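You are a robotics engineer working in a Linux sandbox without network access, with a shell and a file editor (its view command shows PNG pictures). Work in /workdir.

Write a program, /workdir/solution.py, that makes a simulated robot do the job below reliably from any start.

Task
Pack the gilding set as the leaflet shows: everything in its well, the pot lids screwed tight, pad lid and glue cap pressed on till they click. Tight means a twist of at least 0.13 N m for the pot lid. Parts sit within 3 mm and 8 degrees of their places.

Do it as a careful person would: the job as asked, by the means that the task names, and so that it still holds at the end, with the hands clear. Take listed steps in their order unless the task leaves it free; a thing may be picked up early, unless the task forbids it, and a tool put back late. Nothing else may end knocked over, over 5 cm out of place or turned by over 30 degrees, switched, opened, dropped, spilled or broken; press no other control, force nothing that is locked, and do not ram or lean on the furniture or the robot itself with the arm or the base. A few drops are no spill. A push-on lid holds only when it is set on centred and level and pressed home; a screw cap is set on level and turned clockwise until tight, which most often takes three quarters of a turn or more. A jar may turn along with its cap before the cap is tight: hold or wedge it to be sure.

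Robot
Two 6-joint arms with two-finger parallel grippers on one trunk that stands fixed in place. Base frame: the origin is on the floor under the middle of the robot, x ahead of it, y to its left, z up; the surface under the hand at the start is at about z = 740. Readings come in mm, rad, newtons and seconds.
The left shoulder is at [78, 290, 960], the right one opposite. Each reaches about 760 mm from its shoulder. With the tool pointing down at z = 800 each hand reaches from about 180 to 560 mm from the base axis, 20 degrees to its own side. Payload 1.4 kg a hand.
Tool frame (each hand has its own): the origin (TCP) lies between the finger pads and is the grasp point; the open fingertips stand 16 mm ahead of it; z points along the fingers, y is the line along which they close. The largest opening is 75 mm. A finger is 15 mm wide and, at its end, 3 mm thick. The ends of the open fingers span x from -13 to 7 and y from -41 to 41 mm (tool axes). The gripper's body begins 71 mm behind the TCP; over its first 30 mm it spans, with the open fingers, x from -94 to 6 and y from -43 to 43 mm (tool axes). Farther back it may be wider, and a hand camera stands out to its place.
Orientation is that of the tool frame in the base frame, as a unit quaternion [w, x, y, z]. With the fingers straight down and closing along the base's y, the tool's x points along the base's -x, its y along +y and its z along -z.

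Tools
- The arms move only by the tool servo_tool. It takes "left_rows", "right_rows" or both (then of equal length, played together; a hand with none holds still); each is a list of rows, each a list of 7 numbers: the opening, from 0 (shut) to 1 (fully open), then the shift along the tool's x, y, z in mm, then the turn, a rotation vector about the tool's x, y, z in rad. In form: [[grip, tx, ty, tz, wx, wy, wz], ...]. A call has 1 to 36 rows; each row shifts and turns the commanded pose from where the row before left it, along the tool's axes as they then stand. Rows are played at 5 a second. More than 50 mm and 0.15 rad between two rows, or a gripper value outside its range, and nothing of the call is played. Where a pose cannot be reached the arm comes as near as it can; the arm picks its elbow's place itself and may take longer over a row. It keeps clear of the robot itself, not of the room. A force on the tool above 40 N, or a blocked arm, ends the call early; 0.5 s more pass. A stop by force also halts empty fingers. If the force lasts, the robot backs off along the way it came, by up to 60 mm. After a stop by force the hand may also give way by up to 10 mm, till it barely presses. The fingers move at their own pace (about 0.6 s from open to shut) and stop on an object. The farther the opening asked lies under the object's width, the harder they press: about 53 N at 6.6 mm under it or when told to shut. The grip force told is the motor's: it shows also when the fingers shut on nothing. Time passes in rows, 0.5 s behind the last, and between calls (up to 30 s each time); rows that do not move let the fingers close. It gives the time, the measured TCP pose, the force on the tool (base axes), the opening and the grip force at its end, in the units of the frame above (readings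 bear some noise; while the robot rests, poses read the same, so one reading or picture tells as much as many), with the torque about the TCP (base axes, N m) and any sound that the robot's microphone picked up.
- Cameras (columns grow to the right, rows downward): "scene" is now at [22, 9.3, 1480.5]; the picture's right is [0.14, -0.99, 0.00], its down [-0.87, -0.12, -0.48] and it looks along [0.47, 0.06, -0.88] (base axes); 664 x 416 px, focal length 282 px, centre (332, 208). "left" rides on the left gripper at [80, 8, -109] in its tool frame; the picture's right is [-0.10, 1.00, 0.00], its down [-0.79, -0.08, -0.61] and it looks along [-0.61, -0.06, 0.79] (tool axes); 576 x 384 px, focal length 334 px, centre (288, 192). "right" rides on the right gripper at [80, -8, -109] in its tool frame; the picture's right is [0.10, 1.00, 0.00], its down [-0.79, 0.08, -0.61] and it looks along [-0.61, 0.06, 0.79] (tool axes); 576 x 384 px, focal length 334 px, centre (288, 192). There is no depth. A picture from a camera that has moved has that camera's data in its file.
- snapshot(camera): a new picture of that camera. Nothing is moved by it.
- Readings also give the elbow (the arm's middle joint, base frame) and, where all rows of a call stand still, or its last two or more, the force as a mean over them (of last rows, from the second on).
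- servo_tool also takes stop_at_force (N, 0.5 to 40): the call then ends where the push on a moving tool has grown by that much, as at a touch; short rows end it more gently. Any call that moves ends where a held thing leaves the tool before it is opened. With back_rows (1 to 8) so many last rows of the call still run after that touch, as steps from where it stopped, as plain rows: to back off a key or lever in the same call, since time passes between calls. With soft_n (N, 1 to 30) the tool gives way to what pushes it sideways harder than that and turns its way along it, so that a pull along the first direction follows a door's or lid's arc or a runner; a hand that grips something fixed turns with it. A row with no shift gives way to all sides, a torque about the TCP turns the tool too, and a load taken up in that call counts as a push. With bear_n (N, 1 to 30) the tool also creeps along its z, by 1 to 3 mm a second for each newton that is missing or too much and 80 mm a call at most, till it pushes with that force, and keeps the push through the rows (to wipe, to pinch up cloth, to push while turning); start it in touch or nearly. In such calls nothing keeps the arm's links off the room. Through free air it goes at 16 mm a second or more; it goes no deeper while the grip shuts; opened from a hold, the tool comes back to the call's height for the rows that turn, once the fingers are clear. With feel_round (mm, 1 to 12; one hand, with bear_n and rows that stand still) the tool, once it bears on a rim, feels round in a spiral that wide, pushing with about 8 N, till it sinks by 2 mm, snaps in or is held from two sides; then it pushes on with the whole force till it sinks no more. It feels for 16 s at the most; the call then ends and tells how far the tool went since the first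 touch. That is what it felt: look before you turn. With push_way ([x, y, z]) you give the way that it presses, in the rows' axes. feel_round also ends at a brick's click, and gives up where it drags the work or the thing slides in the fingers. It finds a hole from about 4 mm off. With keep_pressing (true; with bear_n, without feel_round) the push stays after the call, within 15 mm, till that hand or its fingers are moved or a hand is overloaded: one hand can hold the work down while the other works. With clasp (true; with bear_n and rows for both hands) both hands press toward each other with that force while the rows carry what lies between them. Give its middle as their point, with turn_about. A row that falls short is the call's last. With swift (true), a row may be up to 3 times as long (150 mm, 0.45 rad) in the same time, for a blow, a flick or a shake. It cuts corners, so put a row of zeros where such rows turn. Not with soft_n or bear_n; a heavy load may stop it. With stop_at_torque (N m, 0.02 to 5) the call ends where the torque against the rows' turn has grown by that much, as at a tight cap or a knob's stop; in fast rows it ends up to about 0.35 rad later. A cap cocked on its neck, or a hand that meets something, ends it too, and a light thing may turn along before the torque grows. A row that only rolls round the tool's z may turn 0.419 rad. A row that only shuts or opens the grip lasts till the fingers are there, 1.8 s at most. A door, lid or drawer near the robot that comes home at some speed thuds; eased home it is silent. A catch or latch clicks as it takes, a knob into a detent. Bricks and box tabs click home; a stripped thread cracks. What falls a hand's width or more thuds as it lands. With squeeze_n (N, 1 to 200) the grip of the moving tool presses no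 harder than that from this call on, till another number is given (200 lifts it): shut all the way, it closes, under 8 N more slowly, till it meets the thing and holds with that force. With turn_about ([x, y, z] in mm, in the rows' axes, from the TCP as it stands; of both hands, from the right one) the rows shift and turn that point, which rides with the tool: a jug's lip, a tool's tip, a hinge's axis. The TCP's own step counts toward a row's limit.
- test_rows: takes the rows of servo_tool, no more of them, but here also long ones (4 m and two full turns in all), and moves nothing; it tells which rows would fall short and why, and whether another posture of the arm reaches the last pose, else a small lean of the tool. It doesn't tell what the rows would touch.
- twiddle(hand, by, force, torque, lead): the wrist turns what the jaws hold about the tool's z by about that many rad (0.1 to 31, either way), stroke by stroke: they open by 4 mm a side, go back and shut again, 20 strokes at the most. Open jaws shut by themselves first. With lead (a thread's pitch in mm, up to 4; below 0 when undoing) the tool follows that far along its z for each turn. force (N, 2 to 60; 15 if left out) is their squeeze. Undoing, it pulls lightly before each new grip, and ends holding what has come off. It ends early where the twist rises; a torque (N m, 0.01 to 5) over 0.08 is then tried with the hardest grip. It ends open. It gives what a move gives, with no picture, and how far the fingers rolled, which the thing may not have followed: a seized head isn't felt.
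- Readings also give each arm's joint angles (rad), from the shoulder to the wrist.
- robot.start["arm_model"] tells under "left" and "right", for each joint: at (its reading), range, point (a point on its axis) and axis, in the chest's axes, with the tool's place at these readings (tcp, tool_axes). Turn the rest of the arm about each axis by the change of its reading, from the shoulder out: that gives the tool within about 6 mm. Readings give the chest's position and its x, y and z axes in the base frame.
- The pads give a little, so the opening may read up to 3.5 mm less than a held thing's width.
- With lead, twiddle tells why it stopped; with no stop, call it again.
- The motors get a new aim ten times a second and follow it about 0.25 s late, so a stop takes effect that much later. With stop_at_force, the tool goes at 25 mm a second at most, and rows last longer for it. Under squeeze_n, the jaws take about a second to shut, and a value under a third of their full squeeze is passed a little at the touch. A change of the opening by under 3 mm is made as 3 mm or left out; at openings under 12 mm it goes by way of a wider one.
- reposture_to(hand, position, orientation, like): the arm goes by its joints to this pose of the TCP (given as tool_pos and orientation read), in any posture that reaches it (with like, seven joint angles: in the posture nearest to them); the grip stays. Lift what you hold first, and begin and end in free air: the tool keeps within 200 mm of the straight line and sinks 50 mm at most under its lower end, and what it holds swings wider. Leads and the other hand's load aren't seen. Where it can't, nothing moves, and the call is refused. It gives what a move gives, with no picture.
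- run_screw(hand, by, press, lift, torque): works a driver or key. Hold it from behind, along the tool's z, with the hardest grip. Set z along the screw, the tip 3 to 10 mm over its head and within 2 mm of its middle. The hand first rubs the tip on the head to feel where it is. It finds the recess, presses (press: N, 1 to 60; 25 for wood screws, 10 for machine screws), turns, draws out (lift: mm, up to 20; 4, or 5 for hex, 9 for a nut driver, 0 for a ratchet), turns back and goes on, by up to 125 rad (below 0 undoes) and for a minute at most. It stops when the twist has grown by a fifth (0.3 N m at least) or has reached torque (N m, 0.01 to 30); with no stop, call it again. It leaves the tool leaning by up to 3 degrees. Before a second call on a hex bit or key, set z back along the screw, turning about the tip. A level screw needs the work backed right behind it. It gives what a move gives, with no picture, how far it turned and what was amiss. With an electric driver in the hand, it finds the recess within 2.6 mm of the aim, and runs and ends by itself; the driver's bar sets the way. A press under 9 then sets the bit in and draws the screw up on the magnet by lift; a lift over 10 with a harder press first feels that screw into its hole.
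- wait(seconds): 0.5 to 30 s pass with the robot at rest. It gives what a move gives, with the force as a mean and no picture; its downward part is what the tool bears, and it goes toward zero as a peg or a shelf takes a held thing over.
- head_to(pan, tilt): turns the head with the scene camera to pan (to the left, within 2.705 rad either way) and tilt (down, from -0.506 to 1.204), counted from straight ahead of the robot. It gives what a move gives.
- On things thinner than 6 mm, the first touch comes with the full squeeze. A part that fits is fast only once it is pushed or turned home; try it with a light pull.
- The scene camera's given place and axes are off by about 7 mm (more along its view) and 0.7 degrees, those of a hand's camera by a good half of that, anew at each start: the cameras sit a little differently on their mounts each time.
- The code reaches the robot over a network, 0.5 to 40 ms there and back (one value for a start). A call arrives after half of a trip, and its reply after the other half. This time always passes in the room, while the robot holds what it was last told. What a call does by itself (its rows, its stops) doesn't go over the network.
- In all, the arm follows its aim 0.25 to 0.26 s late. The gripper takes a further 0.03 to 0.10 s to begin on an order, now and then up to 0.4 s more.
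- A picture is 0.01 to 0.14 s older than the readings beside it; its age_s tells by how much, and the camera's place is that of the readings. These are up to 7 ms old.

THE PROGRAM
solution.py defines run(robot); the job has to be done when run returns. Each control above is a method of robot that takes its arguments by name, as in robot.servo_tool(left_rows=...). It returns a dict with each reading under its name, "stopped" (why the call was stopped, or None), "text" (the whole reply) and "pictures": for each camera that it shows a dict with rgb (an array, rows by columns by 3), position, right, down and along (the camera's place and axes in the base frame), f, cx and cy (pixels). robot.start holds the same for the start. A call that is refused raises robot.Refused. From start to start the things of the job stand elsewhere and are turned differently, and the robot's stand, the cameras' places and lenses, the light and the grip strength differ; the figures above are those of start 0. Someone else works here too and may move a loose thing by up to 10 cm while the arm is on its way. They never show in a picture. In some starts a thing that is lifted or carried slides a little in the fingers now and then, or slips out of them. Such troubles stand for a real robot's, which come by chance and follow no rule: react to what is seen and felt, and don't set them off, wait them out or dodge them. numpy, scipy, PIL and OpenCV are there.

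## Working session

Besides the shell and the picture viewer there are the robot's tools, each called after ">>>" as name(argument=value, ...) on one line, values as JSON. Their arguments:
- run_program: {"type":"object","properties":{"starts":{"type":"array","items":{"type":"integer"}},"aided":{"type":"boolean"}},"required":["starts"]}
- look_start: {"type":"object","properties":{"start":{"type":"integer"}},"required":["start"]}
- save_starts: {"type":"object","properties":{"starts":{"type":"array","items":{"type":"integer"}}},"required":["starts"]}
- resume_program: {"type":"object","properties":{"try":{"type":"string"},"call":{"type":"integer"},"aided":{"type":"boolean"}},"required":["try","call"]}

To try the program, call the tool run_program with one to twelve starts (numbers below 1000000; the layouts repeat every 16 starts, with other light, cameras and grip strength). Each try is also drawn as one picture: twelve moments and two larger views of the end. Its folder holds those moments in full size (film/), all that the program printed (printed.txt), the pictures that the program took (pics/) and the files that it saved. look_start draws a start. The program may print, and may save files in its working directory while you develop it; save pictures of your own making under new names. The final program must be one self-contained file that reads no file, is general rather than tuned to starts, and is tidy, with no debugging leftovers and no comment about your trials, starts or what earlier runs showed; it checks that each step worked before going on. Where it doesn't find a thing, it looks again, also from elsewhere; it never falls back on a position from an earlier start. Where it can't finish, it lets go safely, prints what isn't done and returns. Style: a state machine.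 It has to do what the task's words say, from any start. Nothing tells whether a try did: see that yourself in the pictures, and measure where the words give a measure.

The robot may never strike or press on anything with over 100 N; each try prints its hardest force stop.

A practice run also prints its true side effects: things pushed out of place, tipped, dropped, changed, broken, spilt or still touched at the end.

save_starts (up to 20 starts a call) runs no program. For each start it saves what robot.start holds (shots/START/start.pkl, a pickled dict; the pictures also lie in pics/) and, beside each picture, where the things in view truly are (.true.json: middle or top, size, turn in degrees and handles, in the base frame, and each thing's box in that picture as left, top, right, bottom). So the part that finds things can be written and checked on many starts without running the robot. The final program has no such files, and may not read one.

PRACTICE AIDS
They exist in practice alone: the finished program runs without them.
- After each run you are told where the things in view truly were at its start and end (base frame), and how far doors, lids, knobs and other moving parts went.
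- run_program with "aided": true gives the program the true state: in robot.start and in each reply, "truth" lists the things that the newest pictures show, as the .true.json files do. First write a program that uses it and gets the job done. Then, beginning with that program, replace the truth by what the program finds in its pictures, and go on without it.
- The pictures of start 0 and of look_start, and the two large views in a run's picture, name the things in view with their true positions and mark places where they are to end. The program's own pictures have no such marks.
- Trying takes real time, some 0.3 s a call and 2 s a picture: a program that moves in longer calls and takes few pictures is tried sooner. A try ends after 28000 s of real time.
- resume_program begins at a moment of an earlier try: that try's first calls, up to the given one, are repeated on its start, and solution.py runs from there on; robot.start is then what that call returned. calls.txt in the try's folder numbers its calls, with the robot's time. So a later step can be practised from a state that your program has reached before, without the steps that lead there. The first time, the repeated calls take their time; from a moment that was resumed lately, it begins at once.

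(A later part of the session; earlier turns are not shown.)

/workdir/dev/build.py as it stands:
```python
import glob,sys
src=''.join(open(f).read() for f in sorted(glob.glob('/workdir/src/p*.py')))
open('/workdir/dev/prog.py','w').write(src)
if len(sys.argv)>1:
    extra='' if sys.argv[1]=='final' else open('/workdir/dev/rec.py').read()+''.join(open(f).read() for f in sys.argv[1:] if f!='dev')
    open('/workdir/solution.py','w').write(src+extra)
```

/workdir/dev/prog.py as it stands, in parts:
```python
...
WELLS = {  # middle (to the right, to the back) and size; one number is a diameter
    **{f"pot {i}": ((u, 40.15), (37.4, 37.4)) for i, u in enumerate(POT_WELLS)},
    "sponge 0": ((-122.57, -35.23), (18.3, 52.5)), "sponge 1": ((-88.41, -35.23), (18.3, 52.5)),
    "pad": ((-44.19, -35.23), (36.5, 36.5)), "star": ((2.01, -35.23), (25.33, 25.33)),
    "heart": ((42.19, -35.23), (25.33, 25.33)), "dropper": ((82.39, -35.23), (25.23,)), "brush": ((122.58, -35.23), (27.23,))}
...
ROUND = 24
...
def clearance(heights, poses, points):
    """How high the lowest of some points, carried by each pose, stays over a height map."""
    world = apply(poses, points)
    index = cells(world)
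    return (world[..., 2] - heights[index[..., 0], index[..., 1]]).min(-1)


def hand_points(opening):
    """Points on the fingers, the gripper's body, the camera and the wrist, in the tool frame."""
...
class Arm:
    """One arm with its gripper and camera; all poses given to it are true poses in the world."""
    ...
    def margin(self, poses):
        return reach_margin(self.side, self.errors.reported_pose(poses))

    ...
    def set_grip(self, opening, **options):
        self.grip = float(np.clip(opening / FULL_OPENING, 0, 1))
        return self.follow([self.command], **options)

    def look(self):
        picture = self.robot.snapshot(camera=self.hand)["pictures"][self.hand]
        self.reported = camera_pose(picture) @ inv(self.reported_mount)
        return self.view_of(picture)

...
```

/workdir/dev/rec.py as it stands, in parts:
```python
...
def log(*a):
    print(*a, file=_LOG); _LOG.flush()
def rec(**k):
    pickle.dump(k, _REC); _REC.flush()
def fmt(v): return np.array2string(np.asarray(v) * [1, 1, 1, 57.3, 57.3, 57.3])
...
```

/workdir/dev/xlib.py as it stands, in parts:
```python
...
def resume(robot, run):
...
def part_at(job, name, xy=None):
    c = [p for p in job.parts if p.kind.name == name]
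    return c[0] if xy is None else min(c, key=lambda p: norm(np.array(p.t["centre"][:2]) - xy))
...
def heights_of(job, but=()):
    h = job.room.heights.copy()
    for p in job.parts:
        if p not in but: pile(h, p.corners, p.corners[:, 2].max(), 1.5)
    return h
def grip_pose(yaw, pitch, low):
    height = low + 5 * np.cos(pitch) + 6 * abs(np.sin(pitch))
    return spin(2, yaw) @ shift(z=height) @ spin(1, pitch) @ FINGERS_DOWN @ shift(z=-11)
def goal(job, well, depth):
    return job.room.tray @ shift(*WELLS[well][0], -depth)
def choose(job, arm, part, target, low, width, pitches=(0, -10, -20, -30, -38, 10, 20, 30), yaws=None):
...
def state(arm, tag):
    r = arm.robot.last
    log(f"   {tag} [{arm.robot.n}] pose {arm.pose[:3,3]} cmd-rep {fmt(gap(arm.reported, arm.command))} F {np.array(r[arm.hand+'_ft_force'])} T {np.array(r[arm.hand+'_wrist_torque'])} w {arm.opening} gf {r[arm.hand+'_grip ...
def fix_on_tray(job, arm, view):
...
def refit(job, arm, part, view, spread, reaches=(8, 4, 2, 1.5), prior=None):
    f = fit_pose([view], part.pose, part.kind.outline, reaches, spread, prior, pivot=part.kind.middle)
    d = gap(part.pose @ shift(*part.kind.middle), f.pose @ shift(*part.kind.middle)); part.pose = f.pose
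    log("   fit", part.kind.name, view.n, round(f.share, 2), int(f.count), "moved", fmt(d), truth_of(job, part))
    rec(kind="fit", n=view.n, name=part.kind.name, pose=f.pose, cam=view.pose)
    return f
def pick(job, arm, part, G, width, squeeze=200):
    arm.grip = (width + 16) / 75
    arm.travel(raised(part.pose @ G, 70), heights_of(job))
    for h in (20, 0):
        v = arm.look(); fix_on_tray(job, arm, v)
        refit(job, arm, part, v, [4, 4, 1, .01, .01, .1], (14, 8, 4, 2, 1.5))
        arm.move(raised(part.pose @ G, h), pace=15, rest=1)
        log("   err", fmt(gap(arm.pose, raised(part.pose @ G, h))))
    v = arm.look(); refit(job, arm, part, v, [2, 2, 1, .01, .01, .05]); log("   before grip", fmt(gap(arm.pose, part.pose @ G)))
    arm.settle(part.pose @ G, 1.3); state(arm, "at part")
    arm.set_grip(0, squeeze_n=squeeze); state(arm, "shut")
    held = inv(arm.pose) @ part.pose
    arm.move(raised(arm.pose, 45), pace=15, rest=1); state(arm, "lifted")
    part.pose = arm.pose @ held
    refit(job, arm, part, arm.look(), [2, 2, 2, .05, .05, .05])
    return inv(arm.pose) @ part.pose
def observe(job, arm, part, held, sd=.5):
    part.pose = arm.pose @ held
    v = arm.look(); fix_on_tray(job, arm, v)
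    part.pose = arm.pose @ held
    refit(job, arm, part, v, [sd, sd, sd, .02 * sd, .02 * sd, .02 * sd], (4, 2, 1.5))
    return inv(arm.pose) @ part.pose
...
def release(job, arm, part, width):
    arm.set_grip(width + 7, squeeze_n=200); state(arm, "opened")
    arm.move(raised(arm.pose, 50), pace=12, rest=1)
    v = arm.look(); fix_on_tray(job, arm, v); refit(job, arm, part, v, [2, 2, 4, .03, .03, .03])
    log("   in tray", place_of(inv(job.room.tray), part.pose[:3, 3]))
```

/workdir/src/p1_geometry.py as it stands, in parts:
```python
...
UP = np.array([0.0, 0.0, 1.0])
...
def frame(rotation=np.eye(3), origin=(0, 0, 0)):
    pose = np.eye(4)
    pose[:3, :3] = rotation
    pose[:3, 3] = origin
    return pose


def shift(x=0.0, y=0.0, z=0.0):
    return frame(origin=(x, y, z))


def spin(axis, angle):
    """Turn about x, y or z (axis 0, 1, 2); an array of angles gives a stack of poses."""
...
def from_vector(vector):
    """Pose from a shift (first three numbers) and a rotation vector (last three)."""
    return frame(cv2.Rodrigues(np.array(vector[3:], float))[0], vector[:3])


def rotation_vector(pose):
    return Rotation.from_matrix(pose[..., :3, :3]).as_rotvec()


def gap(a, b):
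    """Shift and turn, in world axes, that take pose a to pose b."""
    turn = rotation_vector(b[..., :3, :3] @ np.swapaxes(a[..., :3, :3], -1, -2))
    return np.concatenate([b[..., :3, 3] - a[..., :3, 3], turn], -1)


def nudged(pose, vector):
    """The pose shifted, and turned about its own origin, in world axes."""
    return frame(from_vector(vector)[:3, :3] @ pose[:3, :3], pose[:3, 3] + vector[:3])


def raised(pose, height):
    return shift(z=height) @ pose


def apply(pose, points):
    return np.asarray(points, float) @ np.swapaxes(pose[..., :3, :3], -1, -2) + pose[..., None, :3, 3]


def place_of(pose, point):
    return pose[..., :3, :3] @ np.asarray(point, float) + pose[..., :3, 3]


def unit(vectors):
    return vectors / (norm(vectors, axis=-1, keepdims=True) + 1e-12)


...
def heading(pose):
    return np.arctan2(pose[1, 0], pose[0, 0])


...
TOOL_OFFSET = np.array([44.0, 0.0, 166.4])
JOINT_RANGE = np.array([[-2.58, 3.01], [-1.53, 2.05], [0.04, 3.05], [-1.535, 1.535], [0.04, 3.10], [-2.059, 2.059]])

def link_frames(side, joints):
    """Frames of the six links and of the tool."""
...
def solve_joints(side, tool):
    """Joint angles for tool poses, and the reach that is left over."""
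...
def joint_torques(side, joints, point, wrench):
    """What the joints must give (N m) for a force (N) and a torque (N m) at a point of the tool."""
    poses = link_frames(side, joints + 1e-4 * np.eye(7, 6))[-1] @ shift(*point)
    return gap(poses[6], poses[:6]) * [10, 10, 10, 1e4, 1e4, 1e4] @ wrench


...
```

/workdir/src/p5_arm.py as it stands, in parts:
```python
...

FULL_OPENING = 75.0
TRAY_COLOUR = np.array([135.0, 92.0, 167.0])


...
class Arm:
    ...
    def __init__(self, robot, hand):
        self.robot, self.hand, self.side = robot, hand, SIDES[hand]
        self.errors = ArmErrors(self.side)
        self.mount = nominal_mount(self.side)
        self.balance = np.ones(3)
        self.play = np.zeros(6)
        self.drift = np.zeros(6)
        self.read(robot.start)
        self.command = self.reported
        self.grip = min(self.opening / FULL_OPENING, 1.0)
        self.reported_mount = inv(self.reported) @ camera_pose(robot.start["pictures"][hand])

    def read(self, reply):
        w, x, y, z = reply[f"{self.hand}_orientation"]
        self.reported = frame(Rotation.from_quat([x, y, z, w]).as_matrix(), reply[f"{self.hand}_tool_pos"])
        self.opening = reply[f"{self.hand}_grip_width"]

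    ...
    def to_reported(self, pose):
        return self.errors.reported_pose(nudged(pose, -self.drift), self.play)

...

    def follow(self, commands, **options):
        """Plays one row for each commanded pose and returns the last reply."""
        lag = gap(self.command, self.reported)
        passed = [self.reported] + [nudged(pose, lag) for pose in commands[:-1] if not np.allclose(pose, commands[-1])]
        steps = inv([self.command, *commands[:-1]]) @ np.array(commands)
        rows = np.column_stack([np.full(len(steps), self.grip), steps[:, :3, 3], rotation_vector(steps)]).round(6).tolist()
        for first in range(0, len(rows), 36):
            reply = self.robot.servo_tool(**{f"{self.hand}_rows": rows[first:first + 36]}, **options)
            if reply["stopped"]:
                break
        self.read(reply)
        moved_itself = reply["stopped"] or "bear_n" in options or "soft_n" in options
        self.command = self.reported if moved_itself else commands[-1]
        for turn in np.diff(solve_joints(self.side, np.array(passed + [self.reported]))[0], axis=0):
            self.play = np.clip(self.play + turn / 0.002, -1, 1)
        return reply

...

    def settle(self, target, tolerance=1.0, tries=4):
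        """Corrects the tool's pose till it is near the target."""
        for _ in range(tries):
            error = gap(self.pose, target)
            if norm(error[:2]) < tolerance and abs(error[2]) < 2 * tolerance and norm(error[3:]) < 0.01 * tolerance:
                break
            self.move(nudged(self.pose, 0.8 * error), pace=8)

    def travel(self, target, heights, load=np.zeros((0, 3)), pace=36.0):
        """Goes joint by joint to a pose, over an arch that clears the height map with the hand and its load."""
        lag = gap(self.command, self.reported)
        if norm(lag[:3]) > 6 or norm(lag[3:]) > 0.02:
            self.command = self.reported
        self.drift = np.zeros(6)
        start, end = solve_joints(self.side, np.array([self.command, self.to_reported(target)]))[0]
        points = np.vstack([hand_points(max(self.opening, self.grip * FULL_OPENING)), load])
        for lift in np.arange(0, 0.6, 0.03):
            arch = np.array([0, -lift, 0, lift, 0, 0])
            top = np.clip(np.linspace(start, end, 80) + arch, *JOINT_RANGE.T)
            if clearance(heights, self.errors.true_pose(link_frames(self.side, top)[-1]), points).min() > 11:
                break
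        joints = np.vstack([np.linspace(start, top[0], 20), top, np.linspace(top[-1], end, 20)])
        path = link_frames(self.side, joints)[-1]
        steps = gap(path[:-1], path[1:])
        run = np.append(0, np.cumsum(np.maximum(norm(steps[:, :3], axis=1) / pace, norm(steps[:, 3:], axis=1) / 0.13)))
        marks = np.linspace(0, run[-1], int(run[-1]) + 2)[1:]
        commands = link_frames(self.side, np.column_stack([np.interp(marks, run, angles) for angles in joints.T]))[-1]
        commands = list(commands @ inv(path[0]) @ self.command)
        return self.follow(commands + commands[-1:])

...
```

```bash
cd /workdir; python - <<'E'
s=open('src/p1_geometry.py').read()
s=s.replace('''    return frame(from_vector(vector)[:3, :3] @ pose[:3, :3], pose[:3, 3] + vector[:3])
''','''    moved = np.array(pose)
    moved[..., :3, :3] = from_vector(vector)[:3, :3] @ pose[..., :3, :3]
    moved[..., :3, 3] += vector[:3]
    return moved


def between(start, end, stride, turn):
    """Poses from one to another, the last included, in steps no longer than a stride and a turn."""
    way = gap(start, end)
    count = int(max(norm(way[:3]) / stride, norm(way[3:]) / turn)) + 1
    return [nudged(start, way * (i + 1) / count) for i in range(count)]
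''')
s=s.replace("JOINT_RANGE = ","JOINT_STIFFNESS = np.array([80.0, 80.0, 80.0, 10.0, 10.0, 10.0])\nJOINT_RANGE = ")
open('src/p1_geometry.py','w').write(s)
s=open('src/p5_arm.py').read()
i=s.index("    def follow(");j=s.index("    def settle(")
s=s[:i]+'''    def joints(self, reported):
        return solve_joints(self.side, np.asarray(reported))[0]

    def follow(self, commands, pace=45.0, rest=0, **options):
        """Plays rows through the commanded poses, `pace` mm a row at most, and returns the last reply."""
        path = [self.command]
        for command in commands:
            path += between(path[-1], command, pace, min(pace / 120, 0.14))
        turns = np.diff(self.joints(path), axis=0)
        path += path[-1:] * rest
        steps = inv(path[:-1]) @ np.array(path[1:])
        rows = np.column_stack([np.full(len(steps), self.grip), steps[:, :3, 3], rotation_vector(steps)]).round(6).tolist()
        before = self.joints(self.reported)
        for first in range(0, len(rows), 36):
            reply = self.robot.servo_tool(**{f"{self.hand}_rows": rows[first:first + 36]}, **options)
            if reply["stopped"]:
                break
        self.read(reply)
        self.command = self.reported if reply["stopped"] else path[-1]
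        turns[-1] += self.joints(self.reported) - before - turns.sum(0)
        for turn in turns:
            self.play = np.clip(self.play + turn / 0.002, -1, 1)
        return reply

    def move(self, target, pace=15.0):
        """Goes straight to a pose through free air."""
        if not self.pushing:
            self.lag = self.joints(self.command) - self.joints(self.reported)
        reply = self.push([(pose, NO_PUSH) for pose in between(self.pose, target, pace, min(pace / 120, 0.14))], pace=1.2 * pace)
        self.pushing = False
        return reply

    def push(self, stages, point=(0, 0, 0), pace=10.0, rest=1, **options):
        """Goes through (pose, wrench) stages, bending the soft joints so that a point of the tool gives the wrench."""
        joints = self.joints(self.to_reported(np.array([pose for pose, _ in stages])))
        bends = [joint_torques(self.side, angles, point, wrench) / JOINT_STIFFNESS for angles, (_, wrench) in zip(joints, stages)]
        self.pushing = True
        return self.follow(link_frames(self.side, joints + self.lag + bends)[-1], pace, rest, **options)

'''+s[j:]
s=s.replace("        self.drift = np.zeros(6)\n        self.read","        self.drift = np.zeros(6)\n        self.lag = np.zeros(6)\n        self.pushing = False\n        self.read")
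s=s.replace("FULL_OPENING = 75.0\n","FULL_OPENING = 75.0\nNO_PUSH = np.zeros(6)\n")
s=s.replace('''        lag = gap(self.command, self.reported)
        if norm(lag[:3]) > 6 or norm(lag[3:]) > 0.02:
            self.command = self.reported
        self.drift = np.zeros(6)
        start, end = solve_joints(self.side, np.array([self.command, self.to_reported(target)]))[0]
''','''        self.drift, self.pushing = np.zeros(6), False
        start, end = self.joints([self.command, self.to_reported(target)])
''')
s=s.replace('''        commands = list(commands @ inv(path[0]) @ self.command)
        return self.follow(commands + commands[-1:])''','''        return self.follow(commands, rest=1)''')
open('src/p5_arm.py','w').write(s)
s=open('dev/xlib.py').read()
s=s.replace(", rest=1)",")")
s=s.replace("[2, 2, 2, .05, .05, .05])","[1.5, 1.5, 1.5, .015, .015, .02])").replace("[sd, sd, sd, .02 * sd, .02 * sd, .02 * sd]","[sd, sd, sd, .008 * sd, .008 * sd, .01 * sd]")
s+='''
def wr(f=(0, 0, 0), t=(0, 0, 0)): return np.array([*f, *t], float)
def insert(job, arm, part, held, well, g, corner, depth, tilt=np.radians(9), back=3.0):
    """g: part pose with underside at the rim"""
    u = unit(np.array([*corner, 0.])); uw = g[:3, :3] @ u
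    c = np.array([*(np.sign(corner) * part.kind.size[:2] / 2), 0]) if part.kind.symmetry != ROUND else u * (WELLS[well][1][0] / 2 - .6)
    def pose(b, z, t): return g @ shift(*(c - b * u + z * UP)) @ from_vector([0, 0, 0, *(t * np.cross(UP, u))]) @ shift(*-c)
    arm.travel(pose(back, 28, tilt) @ inv(held), heights_of(job, [part]), apply(held, part.kind.body.corners))
    for h in (10, 2):
        held = observe(job, arm, part, held)
        arm.move(pose(back, h, tilt) @ inv(held), pace=8)
    held = observe(job, arm, part, held); log("   start err", fmt(gap(pose(back, 2, tilt) @ shift(*c), part.pose @ shift(*c))))
    pt = place_of(held, c); H = inv(held)
    arm.lag = arm.joints(arm.command) - arm.joints(arm.reported)
    def rep(tag): state(arm, tag); log("     corner", fmt(gap(g @ shift(*c), arm.pose @ held @ shift(*c))))
    arm.push([(pose(back, -4, tilt) @ H, wr(-.7 * UP))], pt, pace=4); rep("dip")
    side = np.cross(UP, uw)
    arm.push([(pose(0, -4, tilt) @ H, wr(-.7 * UP + 1.2 * uw + s * .6 * side)) for s in (0, 1, -1, 0)], pt, pace=4); rep("slide")
    arm.push([(pose(0, -depth, 0) @ H, wr(-1 * UP + .8 * uw))], pt, pace=3); rep("right")
    arm.push([(pose(0, -depth, 0) @ H, wr(-3 * UP))], pt, pace=4); rep("seat")
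    held = observe(job, arm, part, held)
    log("   in tray", place_of(inv(job.room.tray), part.pose[:3, 3]))
    arm.push([(arm.pose, wr(-.5 * UP))], pt, pace=6); rep("ease")
    return held
'''
open('dev/xlib.py','w').write(s)
E
cat > dev/x_e3.py <<'E'
def run(robot):
    robot, job = resume(robot, "009_start0")
    arm = job.arms["left"]
    for name, well, sg in (("blue pot", "pot 2", (1, 1)), ("gold pot", "pot 1", (-1, 1)), ("magenta pot", "pot 0", (1, -1))):
        pot = part_at(job, name)
        G, g = choose(job, arm, pot, goal(job, well, 13), 15, 36)
        held = pick(job, arm, pot, G, 36)
        log("held vs plan", fmt(gap(inv(G), held)))
        held = insert(job, arm, pot, held, well, raised(g, 13), sg, 14)
        release(job, arm, pot, 36)
    pickle.dump([(p.kind.name, p.pose) for p in job.parts], open("parts.pkl", "wb"))
E
python dev/build.py dev/xlib.py dev/x_e3.py
```

```text
(no output)
```

>>> resume_program(try="009_start0", call=94, aided=true)

```text
start 0: the program ran to its end; ended at 238 s after 79 calls; force stops 0; side effects: none; picture: runs/012_start0/film.png
truly, at the start (base frame, mm): magenta flake pot middle [598.0, 124.0, 766.0], turned -96.0 degrees; gold flake pot middle [398.0, 407.0, 766.0], turned 132.0 degrees; blue flake pot middle [422.0, 301.0, 766.0], turned -143.0 degrees; green flake pot middle [308.0, 442.0, 760.0], turned 102.0 degrees; set sponge middle [547.0, -198.0, 763.0], turned -128.0 degrees; set sponge middle [326.0, -236.0, 763.0], turned 66.0 degrees; felt glue pad middle [280.0, -93.0, 757.0], turned -145.0 degrees; new star stamp middle [402.0, -303.0, 772.0], turned 57.0 degrees; new heart stamp middle [474.0, -274.0, 772.0], turned -1.0 degrees; tacky glue dropper middle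 [320.0, -342.0, 770.0], turned -133.0 degrees; stubby dusting brush middle [362.0, -62.0, 782.0], turned -108.0 degrees; pot lid middle [332.0, 350.0, 756.0], turned -90.0 degrees; pot lid middle [356.0, 74.0, 756.0], turned 113.0 degrees; pot lid middle [357.0, 261.0, 756.0], turned -108.0 degrees; pot lid middle [507.0, 480.0, 745.0], turned -99.0 degrees; glue pad lid middle [447.0, -230.0, 757.0], turned -90.0 degrees
truly, at the end (base frame, mm): magenta flake pot middle [522.0, 152.0, 771.0], turned -90.0 degrees; gold flake pot middle [522.0, 84.0, 771.0], turned -180.0 degrees; blue flake pot middle [522.0, 16.0, 771.0], turned -90.0 degrees; green flake pot middle [308.0, 443.0, 760.0], turned 102.0 degrees; set sponge middle [547.0, -198.0, 763.0], turned -128.0 degrees; set sponge middle [326.0, -236.0, 763.0], turned 66.0 degrees; felt glue pad middle [280.0, -93.0, 757.0], turned -146.0 degrees; new star stamp middle [402.0, -303.0, 772.0], turned 57.0 degrees; new heart stamp middle [474.0, -274.0, 772.0], turned -1.0 degrees; tacky glue dropper middle [320.0, -342.0, 770.0], turned -133.0 degrees; stubby dusting brush middle [362.0, -62.0, 782.0], turned -108.0 degrees; pot lid middle [332.0, 350.0, 756.0], turned -90.0 degrees; pot lid middle [356.0, 74.0, 756.0], turned 113.0 degrees; pot lid middle [357.0, 261.0, 756.0], turned -108.0 degrees; glue pad lid middle [447.0, -230.0, 757.0], turned -90.0 degrees; dropper cap middle [443.0, -167.0, 759.0], turned -8.0 degrees
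```

```bash
cd /workdir; grep -v "^   tray" runs/012_start0/log.txt | cut -c1-190; cat runs/012_start0/printed.txt
```

```text
choose blue pot (np.float64(2.9), np.float64(-29.999999999999996), np.float64(90.0))
   fit blue pot 5 0.77 174 moved [-0.36  1.   -1.05  0.16  0.45 -0.53] true-est [ 0.36 -1.    1.05] true [422.0, 301.0, 766.0] yaw -143.0 tilt 0 est tilt 0.5 yaw -143.5
   err [ 1.48  0.24 -0.16 -0.07  0.05  0.18]
   fit blue pot 7 0.8 248 moved [ 0.3  -0.48  0.33 -0.94 -0.47 -0.77] true-est [ 0.06 -0.52  0.72] true [422.0, 301.0, 766.0] yaw -143.0 tilt 0 est tilt 0.8 yaw -144.3
   err [ 2.49  1.19  0.81 -0.2  -0.34  0.27]
   fit blue pot 9 0.72 221 moved [ 0.41 -0.19 -0.14 -0.51 -0.13  0.83] true-est [-0.35 -0.34  0.86] true [422.0, 301.0, 766.0] yaw -143.0 tilt 0 est tilt 1.3 yaw -143.5
   before grip [ 2.05  1.09  0.68 -0.63 -0.5   0.98]
   at part [10] pose [430.42 319.6  780.69] cmd-rep [ 0.69  1.29 -3.32  0.21  0.42  0.06] F [ 1.6 -0.3 -0.3] T [0.04 0.09 0.02] w 52.1 gf 0.1
   shut [11] pose [430.41 319.57 780.62] cmd-rep [ 0.79  1.79 -3.22  0.16  0.32  0.08] F [-0.8 -0.9  2. ] T [ 0.13 -0.04  0.04] w 34.6 gf 52.9
   lifted [12] pose [430.07 319.62 821.56] cmd-rep [ 1.62  1.47  1.14  0.22 -0.1   0.03] F [ 1.4 -0.2 -1.3] T [-0.02 -0.03 -0.01] w 35.0 gf 53.3
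   fit blue pot 13 0.74 173 moved [-1.12  1.36  0.91 -0.12 -0.02 -0.44] true-est [ 0.21 -1.74  0.04] true [421.0, 301.0, 807.0] yaw -144.0 tilt 1 est tilt 1.5 yaw -143.9
held vs plan [ 0.18 -0.06 -2.88 -0.08 -0.22 -0.25]
   fit blue pot 15 0.76 175 moved [-0.17  0.02 -0.02  0.03  0.09 -0.02] true-est [ 0.68  0.31 -0.37] true [522.0, 14.0, 819.0] yaw -91.0 tilt 10 est tilt 8.8 yaw -90.6
   fit blue pot 17 0.76 174 moved [-0.4   0.    0.14  0.04  0.04 -0.04] true-est [ 0.48  0.38 -0.14] true [523.0, 14.0, 800.0] yaw -90.0 tilt 10 est tilt 8.8 yaw -90.4
   fit blue pot 19 0.74 171 moved [-0.09 -0.07  0.18 -0.1   0.07 -0.01] true-est [ 1.24  0.77 -0.46] true [520.0, 18.0, 783.0] yaw -90.0 tilt 10 est tilt 9.4 yaw -90.4
   start err [-3.28  1.19 -5.48  0.06  0.44  0.05]
   dip [20] pose [530.47  28.63 797.47] cmd-rep [ 1.61  3.06 -6.81  0.53  0.09  0.23] F [-2.4  2.2  0.4] T [0.   0.02 0.02] w 35.0 gf 52.9
     corner [-4.53  3.15 -3.95  6.63  6.86 -0.1 ]
   slide [21] pose [533.75  23.99 795.46] cmd-rep [ 6.58 -2.02 -1.07 -0.56 -1.    0.17] F [-1.   0.7 -0.5] T [ 0.01 -0.02  0.  ] w 35.0 gf 52.9
     corner [-0.96 -1.79 -5.67  6.18  6.28 -0.23]
   right [22] pose [530.96  28.01 785.56] cmd-rep [ 2.31  2.28 -7.6  -0.06 -0.15  0.15] F [ 2.3 -1.7  4.2] T [0.09 0.03 0.01] w 35.0 gf 53.0
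     corner [ -0.36  -0.97 -11.8    0.29   0.12  -0.14]
   seat [23] pose [530.46  28.17 785.25] cmd-rep [-10.49  11.81 -21.62   2.32   3.19   0.01] F [ 1.4 -0.4  2.6] T [-0.06 -0.07 -0.04] w 35.0 gf 52.9
     corner [ -0.82  -0.86 -12.03   0.19   0.    -0.15]
   fit blue pot 24 0.49 113 moved [ 0.34 -0.03 -0.07 -0.11 -0.05  0.03] true-est [ 0.93 -0.25 -0.58] true [523.0, 15.0, 771.0] yaw -90.0 tilt 1 est tilt 0.3 yaw -89.9
   in tray [ 34.78  40.13 -11.42]
   ease [25] pose [531.3   28.33 787.04] cmd-rep [-0.56  4.47 -7.04  0.7   0.59  0.04] F [ 1.5 -0.7  0.8] T [-0.03 -0.01  0.  ] w 35.0 gf 53.1
     corner [  0.63  -0.69 -10.13  -0.06  -0.3    0.25]
   opened [26] pose [531.25  28.45 786.93] cmd-rep [-0.66  4.17 -6.94  0.7   0.59  0.04] F [-0.1 -0.4  0.5] T [-0.06 -0.02  0.01] w 42.9 gf 0.0
   fit blue pot 28 0.66 196 moved [ 0.29  0.49 -0.38 -0.69 -0.9  -0.09] true-est [ 0.64  0.25 -0.2 ] true [523.0, 16.0, 771.0] yaw -90.0 tilt 0 est tilt 1.4 yaw -90.0
   in tray [ 34.47  40.66 -11.8 ]
choose gold pot (np.float64(3.6), np.float64(-20.0), np.float64(180.0))
   fit gold pot 30 0.7 194 moved [-0.47  1.41 -1.11  0.1   0.41 -1.18] true-est [ 0.47 -1.41  1.11] true [398.0, 407.0, 766.0] yaw 132.0 tilt 0 est tilt 0.4 yaw 130.8
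   err [ 2.15 -0.98 -3.06  0.01 -0.11  0.24]
   fit gold pot 32 0.69 202 moved [-0.87  0.29 -0.71  0.21  0.47 -0.88] true-est [ 1.34 -1.7   1.82] true [398.0, 407.0, 766.0] yaw 132.0 tilt 0 est tilt 0.9 yaw 129.9
   err [ 0.28 -1.53 -0.45  0.4   0.23 -0.12]
   fit gold pot 34 0.65 198 moved [ 0.45 -0.54  0.11  0.1   0.3  -0.29] true-est [ 0.89 -1.15  1.72] true [398.0, 407.0, 766.0] yaw 132.0 tilt 0 est tilt 1.3 yaw 129.6
   before grip [ 0.08 -2.29 -0.16  0.54  0.58 -0.54]
   at part [35] pose [406.21 424.24 780.92] cmd-rep [ 1.59  1.19 -3.17  0.45  0.58 -0.42] F [ 0.1  0.4 -0.4] T [-0.01 -0.01  0.01] w 51.8 gf 0.0
   shut [36] pose [406.99 424.82 780.95] cmd-rep [ 0.99  0.69 -3.17  0.24  0.45 -0.27] F [0.8 0.7 1. ] T [-0.02  0.07  0.  ] w 35.0 gf 53.1
   lifted [37] pose [404.2  423.46 820.49] cmd-rep [ 4.11  2.23  2.6   0.49 -0.06 -0.22] F [ 0.   0.1 -1.9] T [ 0.   -0.04  0.  ] w 35.0 gf 52.9
   fit gold pot 38 0.63 154 moved [ 0.54  0.56 -0.07  0.75  0.52  0.45] true-est [ 0.29 -1.29  1.25] true [395.0, 406.0, 805.0] yaw 131.0 tilt 1 est tilt 2.4 yaw 130.0
held vs plan [-0.11 -0.37 -0.46  0.01  0.9  -0.62]
   fit gold pot 40 0.53 128 moved [-0.37  0.21  0.48  0.03 -0.03  0.03] true-est [ 0.6  -0.09  0.37] true [519.0, 80.0, 821.0] yaw -179.0 tilt 7 est tilt 8.3 yaw -180.0
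   fit gold pot 42 0.51 123 moved [-0.3  -0.1   0.19 -0.04  0.08 -0.02] true-est [0.81 0.26 0.45] true [523.0, 84.0, 798.0] yaw -179.0 tilt 8 est tilt 9.2 yaw -179.4
   fit gold pot 44 0.53 128 moved [-0.11  0.05  0.09  0.01  0.07  0.07] true-est [ 0.19 -0.54  0.31] true [522.0, 84.0, 790.0] yaw -179.0 tilt 8 est tilt 9.2 yaw -179.3
   start err [-0.06  0.26  0.81  0.1   0.19  0.34]
   dip [45] pose [532.69  96.33 797.38] cmd-rep [-0.61  4.07 -8.71  0.7   1.05 -0.37] F [ 4.  -2.9  2.2] T [ 0.02 -0.01  0.03] w 35.0 gf 53.1
     corner [-1.77  2.55 -5.42  6.39  6.12 -0.09]
   slide [46] pose [533.78  93.14 791.17] cmd-rep [ 7.73 -2.16  0.18 -0.57 -1.26 -0.04] F [ 2.5 -1.8  0. ] T [0.04 0.08 0.02] w 35.0 gf 52.8
     corner [ -1.05  -0.87 -11.73   6.21   6.55  -0.49]
   right [47] pose [531.1   96.99 786.93] cmd-rep [  2.27   1.61 -10.89   0.05  -0.34  -0.11] F [ 0.4 -1.1  3.4] T [-0.02  0.07  0.01] w 35.0 gf 53.5
     corner [ -0.12  -0.5  -12.12   0.17   0.29  -0.45]
   seat [48] pose [530.67  97.78 786.42] cmd-rep [ -9.86   9.29 -21.88   1.95   2.91  -0.08] F [ 1.6 -1.3  5.6] T [-0.04  0.11  0.  ] w 35.0 gf 52.8
     corner [ -0.4    0.23 -12.5    0.04   0.05  -0.41]
   fit gold pot 49 0.41 98 moved [-0.41 -0.16 -0.1   0.09  0.26 -0.07] true-est [1.42 0.17 0.92] true [523.0, 84.0, 772.0] yaw -180.0 tilt 2 est tilt 0.1 yaw 179.6
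   in tray [-33.83  39.54 -11.92]
   ease [50] pose [531.37  96.67 787.95] cmd-rep [ -1.23   4.54 -10.18   0.98   0.69  -0.26] F [ 1.8 -2.   1.6] T [-0.01  0.04  0.01] w 35.0 gf 52.6
     corner [ -0.12  -1.25 -11.    -0.2    0.09  -0.58]
   opened [51] pose [531.11  96.71 787.74] cmd-rep [-0.93  4.74 -9.98  0.98  0.69 -0.26] F [-0.8  0.3  0.2] T [-0.06 -0.01  0.01] w 42.9 gf 0.0
   fit gold pot 53 0.57 169 moved [ 0.5   0.22 -0.65 -0.29  2.06 -0.74] true-est [ 0.92 -0.05  0.57] true [523.0, 84.0, 771.0] yaw -180.0 tilt 0 est tilt 2.2 yaw 178.9
   in tray [-33.97  39.51 -12.56]
choose magenta pot (np.float64(2.3), np.float64(-38.0), np.float64(90.0))
   fit magenta pot 55 0.73 166 moved [ 1.22 -1.58 -0.98 -0.4   0.13 -0.98] true-est [-1.22  1.58  0.98] true [598.0, 124.0, 766.0] yaw -96.0 tilt 0 est tilt 0.4 yaw -97.0
   err [-0.35 -0.22 -8.4  -0.06  0.77 -0.05]
   fit magenta pot 57 0.75 235 moved [-1.08  1.51  0.93 -0.24 -0.32  0.09] true-est [-0.14  0.06  0.05] true [598.0, 124.0, 766.0] yaw -96.0 tilt 0 est tilt 0.7 yaw -96.9
   err [-0.86  0.69 -0.76 -0.23  0.19 -0.01]
   fit magenta pot 59 0.5 157 moved [ 3.34 -0.45 -0.28  0.39 -1.1  -0.65] true-est [-3.48  0.51  0.33] true [598.0, 124.0, 766.0] yaw -96.0 tilt 0 est tilt 1.3 yaw -97.6
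   before grip [ 2.04  0.43 -0.9   0.16 -0.84 -0.73]
   at part [61] pose [605.77 138.39 780.21] cmd-rep [ 0.15  3.13 -6.05  0.57  0.3  -0.24] F [-0.2 -0.1  1.1] T [0.03 0.01 0.04] w 51.8 gf 0.1
   shut [62] pose [606.19 138.03 780.39] cmd-rep [-0.25  3.53 -6.25  0.66  0.55 -0.1 ] F [ 0.2 -0.8  1.8] T [ 0.07  0.09 -0.01] w 35.3 gf 52.5
   lifted [63] pose [603.14 139.29 816.76] cmd-rep [ 3.37  2.04  2.67  0.26 -0.51 -0.2 ] F [-0.5  0.2 -1.4] T [-0.05 -0.02  0.03] w 35.0 gf 53.3
   fit magenta pot 64 0.6 143 moved [-1.11  0.33 -0.34 -0.13  2.04  0.41] true-est [-3.06  0.81  0.43] true [594.0, 126.0, 802.0] yaw -97.0 tilt 1 est tilt 1.8 yaw -97.1
held vs plan [ 0.32 -0.02 -1.81 -0.38  2.03 -0.48]
   fit magenta pot 66 0.63 149 moved [-0.77 -0.03 -0.15  0.08  0.31 -0.06] true-est [-1.82 -0.82  0.99] true [520.0, 152.0, 814.0] yaw -89.0 tilt 9 est tilt 8.4 yaw -89.4
   fit magenta pot 68 0.68 161 moved [-0.3   0.01  0.03  0.05  0.2  -0.09] true-est [-0.94 -0.84  0.87] true [521.0, 152.0, 804.0] yaw -90.0 tilt 10 est tilt 9.1 yaw -89.7
   fit magenta pot 70 0.67 159 moved [-0.16 -0.01 -0.04 -0.11  0.32  0.11] true-est [-0.75 -0.79  0.75] true [519.0, 153.0, 786.0] yaw -90.0 tilt 10 est tilt 8.4 yaw -89.7
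   start err [-2.91  1.03 -3.31  0.03  0.86  0.06]
   dip [71] pose [526.93 164.19 795.8 ] cmd-rep [-0.22  1.93 -4.67  0.52  0.38 -0.31] F [0.1 1.1 0.9] T [0.02 0.06 0.01] w 35.0 gf 52.8
     corner [ 1.57  2.   -5.05  6.63 -6.14  0.12]
   slide [72] pose [524.53 159.48 794.78] cmd-rep [-4.77 -2.08 -6.69 -0.01  1.49 -0.98] F [ 0.8  0.8 -0.1] T [ 0.06 -0.03  0.05] w 35.0 gf 52.8
     corner [-0.87 -2.7  -6.07  6.49 -6.31 -0.33]
   right [73] pose [528.12 164.08 785.16] cmd-rep [ -4.76   0.72 -10.54  -0.22   1.85  -0.66] F [-1.2  0.5  1.6] T [ 0.04 -0.06  0.03] w 35.0 gf 52.5
     corner [ -0.56  -1.25 -12.95   0.79  -0.31  -0.25]
   seat [74] pose [528.75 165.4  784.57] cmd-rep [-11.61   6.27 -18.12   1.23   3.29  -0.19] F [ 0.3 -0.3  5.1] T [0.02 0.2  0.01] w 35.0 gf 52.9
     corner [  0.02  -0.03 -13.46   0.64  -0.15  -0.16]
   fit magenta pot 75 0.37 87 moved [ 0.09 -0.05 -0.08  0.06  0.31 -0.03] true-est [-2.32 -0.75  1.61] true [521.0, 151.0, 772.0] yaw -90.0 tilt 2 est tilt 0.6 yaw -90.2
   in tray [-101.9    41.32  -12.6 ]
   ease [76] pose [530.69 164.71 786.78] cmd-rep [-0.1   2.54 -6.13  0.45  0.46  0.05] F [-0.5  2.1  0.7] T [0.   0.04 0.02] w 35.0 gf 53.3
     corner [  2.15  -0.71 -11.35   0.73  -0.24  -0.26]
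   opened [77] pose [530.88 164.6  786.86] cmd-rep [-0.6   2.24 -6.33  0.6   0.61 -0.02] F [ 0.5 -0.4  0.3] T [-0.01 -0.01  0.04] w 42.9 gf 0.1
   fit magenta pot 79 0.6 185 moved [ 2.76 -0.35  0.82 -0.96 -2.13 -0.99] true-est [-4.08  0.6  -0.22] true [522.0, 152.0, 771.0] yaw -90.0 tilt 0 est tilt 2.2 yaw -91.2
   in tray [-101.3    44.64  -11.77]
```

```bash
cd /workdir; cat >> dev/rec.py <<'E'
_follow = Arm.follow
def _rec_follow(self, commands, *a, **k):
    c0, r0 = self.command, self.reported; r = _follow(self, commands, *a, **k)
    rec(kind="move", n=self.robot.n, hand=self.hand, c0=self.joints(c0), r0=self.joints(r0), c1=self.joints(self.command), r1=self.joints(self.reported), path=self.joints(np.array(commands)), pace=a[0] if a else k.get("pace"), pushing=self.pushing, stopped=r["stopped"])
    return r
Arm.follow = _rec_follow
E
cat >> dev/xlib.py <<'E'
def seat_pots(job):
    for i, c in enumerate(("magenta", "gold", "blue")):
        part_at(job, c + " pot").pose = goal(job, f"pot {i}", 12)
def yaw_range(job, arm, base, pitch, low, h, width):
    ys = np.radians(np.arange(-180, 180, 5)); P = base @ spin(2, ys) @ grip_pose(0, pitch, low)
    ok = (arm.margin(P) > 1.5) & (clearance(h, P, hand_points(width + 10)) > 0)
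    return ys[ok]
E
cat > dev/x_e4.py <<'E'
def run(robot):
    robot, job = resume(robot, "009_start0"); seat_pots(job)
    arm = job.arms["left"]
    pot = part_at(job, "gold pot"); lid = part_at(job, "lid", (357, 261))
    top = shift(*pot.pose[:3, 3]) @ shift(z=21)
    h = heights_of(job, [pot, lid])
    for p in (0, -10, -20, -30): 
        ys = np.degrees(yaw_range(job, arm, top, np.radians(p), 3, h, 38)); log(p, ys.round())
    pitch = np.radians(-20); ys = yaw_range(job, arm, top, pitch, 3, h, 38); hi, lo = ys.max(), ys.min()
    G = grip_pose(-heading(lid.pose), pitch, 3)
    held = pick(job, arm, lid, G, 38, squeeze=15)
    log("held vs plan", fmt(gap(inv(G), held)))
    g = top @ spin(2, hi + heading(lid.pose) * 0) @ grip_pose(0, pitch, 3) @ inv(G)
    arm.travel(raised(g, 35) @ inv(held), heights_of(job, [lid]), apply(held, lid.kind.body.corners))
    for z in (20, 13, 11):
        held = observe(job, arm, lid, held); log("   part err", fmt(gap(g, lid.pose)))
        arm.move(raised(g, z) @ inv(held), pace=8)
    held = observe(job, arm, lid, held); log("   part err", fmt(gap(g, lid.pose)))
    H = inv(held); pt = held[:3, 3]
    def rep(tag): state(arm, tag); log("     lid", fmt(gap(g, arm.pose @ held)))
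    arm.push([(raised(g, 5) @ H, wr(-1 * UP))], pt, pace=4); rep("down")
    arm.push([(raised(g, 3) @ H, wr(-3 * UP))], pt, pace=4); rep("down")
    held = observe(job, arm, lid, held); log("   part err", fmt(gap(g, lid.pose)))
    for stroke in range(5):
        for a in np.arange(1, 100) * np.radians(15):
            if a > hi - lo + .01: break
            r = arm.push([(raised(g, 2) @ spin(2, -a) @ H, wr(-3 * UP))], pt, pace=8, rest=2)
            e = gap(g @ spin(2, -a), arm.pose @ held)
            log(f"  s{stroke} a{np.degrees(a):.0f}", fmt(e), "T", np.array(r["left_wrist_torque"]), "F", np.array(r["left_mean force"]), arm.opening, r["left_grip_force"])
        observe(job, arm, lid, held)
        arm.push([(arm.pose, NO_PUSH)], pt)
        arm.set_grip(48); arm.pushing = False
        back = [g @ spin(2, -a) @ H for a in np.linspace(hi - lo, 0, 8)]
        arm.push([(raised(p, 4), NO_PUSH) for p in back], pace=30); arm.pushing = False
        lid.pose = raised(g, 2); v = arm.look(); fix_on_tray(job, arm, v); refit(job, arm, lid, v, [1, 1, 3, .03, .03, .01]); log("   lid on pot", fmt(gap(g, lid.pose)))
        arm.settle(raised(g, 2) @ H); arm.set_grip(0, squeeze_n=15); rep("regrip")
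    arm.push([(arm.pose, NO_PUSH)], pt); arm.set_grip(50); arm.move(raised(arm.pose, 50))
E
python dev/build.py dev/xlib.py dev/x_e4.py; tail -2 runs/012_start0/calls.txt
```

```text
172 237.8 s servo_tool
173 237.8 s snapshot
```

>>> resume_program(try="012_start0", call=172, aided=true)

```text
start 0: the program ran to its end; ended at 433 s after 131 calls; force stops 0; side effects: none; picture: runs/013_start0/film.png
truly, at the start (base frame, mm): magenta flake pot middle [598.0, 124.0, 766.0], turned -96.0 degrees; gold flake pot middle [398.0, 407.0, 766.0], turned 132.0 degrees; blue flake pot middle [422.0, 301.0, 766.0], turned -143.0 degrees; green flake pot middle [308.0, 442.0, 760.0], turned 102.0 degrees; set sponge middle [547.0, -198.0, 763.0], turned -128.0 degrees; set sponge middle [326.0, -236.0, 763.0], turned 66.0 degrees; felt glue pad middle [280.0, -93.0, 757.0], turned -145.0 degrees; new star stamp middle [402.0, -303.0, 772.0], turned 57.0 degrees; new heart stamp middle [474.0, -274.0, 772.0], turned -1.0 degrees; tacky glue dropper middle [320.0, -342.0, 770.0], turned -133.0 degrees; stubby dusting brush middle [362.0, -62.0, 782.0], turned -108.0 degrees; pot lid middle [332.0, 350.0, 756.0], turned -90.0 degrees; pot lid middle [356.0, 74.0, 756.0], turned 113.0 degrees; pot lid middle [357.0, 261.0, 756.0], turned -108.0 degrees; pot lid middle [507.0, 480.0, 745.0], turned -99.0 degrees; glue pad lid middle [447.0, -230.0, 757.0], turned -90.0 degrees
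truly, at the end (base frame, mm): magenta flake pot middle [522.0, 152.0, 771.0], turned -90.0 degrees; gold flake pot middle [521.0, 85.0, 771.0], turned -180.0 degrees; blue flake pot middle [522.0, 17.0, 771.0], turned -90.0 degrees; green flake pot middle [308.0, 443.0, 760.0], turned 101.0 degrees; set sponge middle [547.0, -198.0, 763.0], turned -128.0 degrees; set sponge middle [326.0, -236.0, 763.0], turned 66.0 degrees; felt glue pad middle [279.0, -93.0, 757.0], turned -147.0 degrees; new star stamp middle [402.0, -303.0, 772.0], turned 57.0 degrees; new heart stamp middle [474.0, -274.0, 772.0], turned -1.0 degrees; tacky glue dropper middle [320.0, -342.0, 770.0], turned -133.0 degrees; stubby dusting brush middle [362.0, -62.0, 782.0], turned -108.0 degrees; pot lid middle [356.0, 74.0, 756.0], turned 113.0 degrees; pot lid middle [470.0, 25.0, 773.0], turned -147.0 degrees; pot lid middle [507.0, 480.0, 745.0], turned -99.0 degrees; glue pad lid middle [447.0, -230.0, 757.0], turned -90.0 degrees; dropper cap middle [443.0, -167.0, 759.0], turned -8.0 degrees
```

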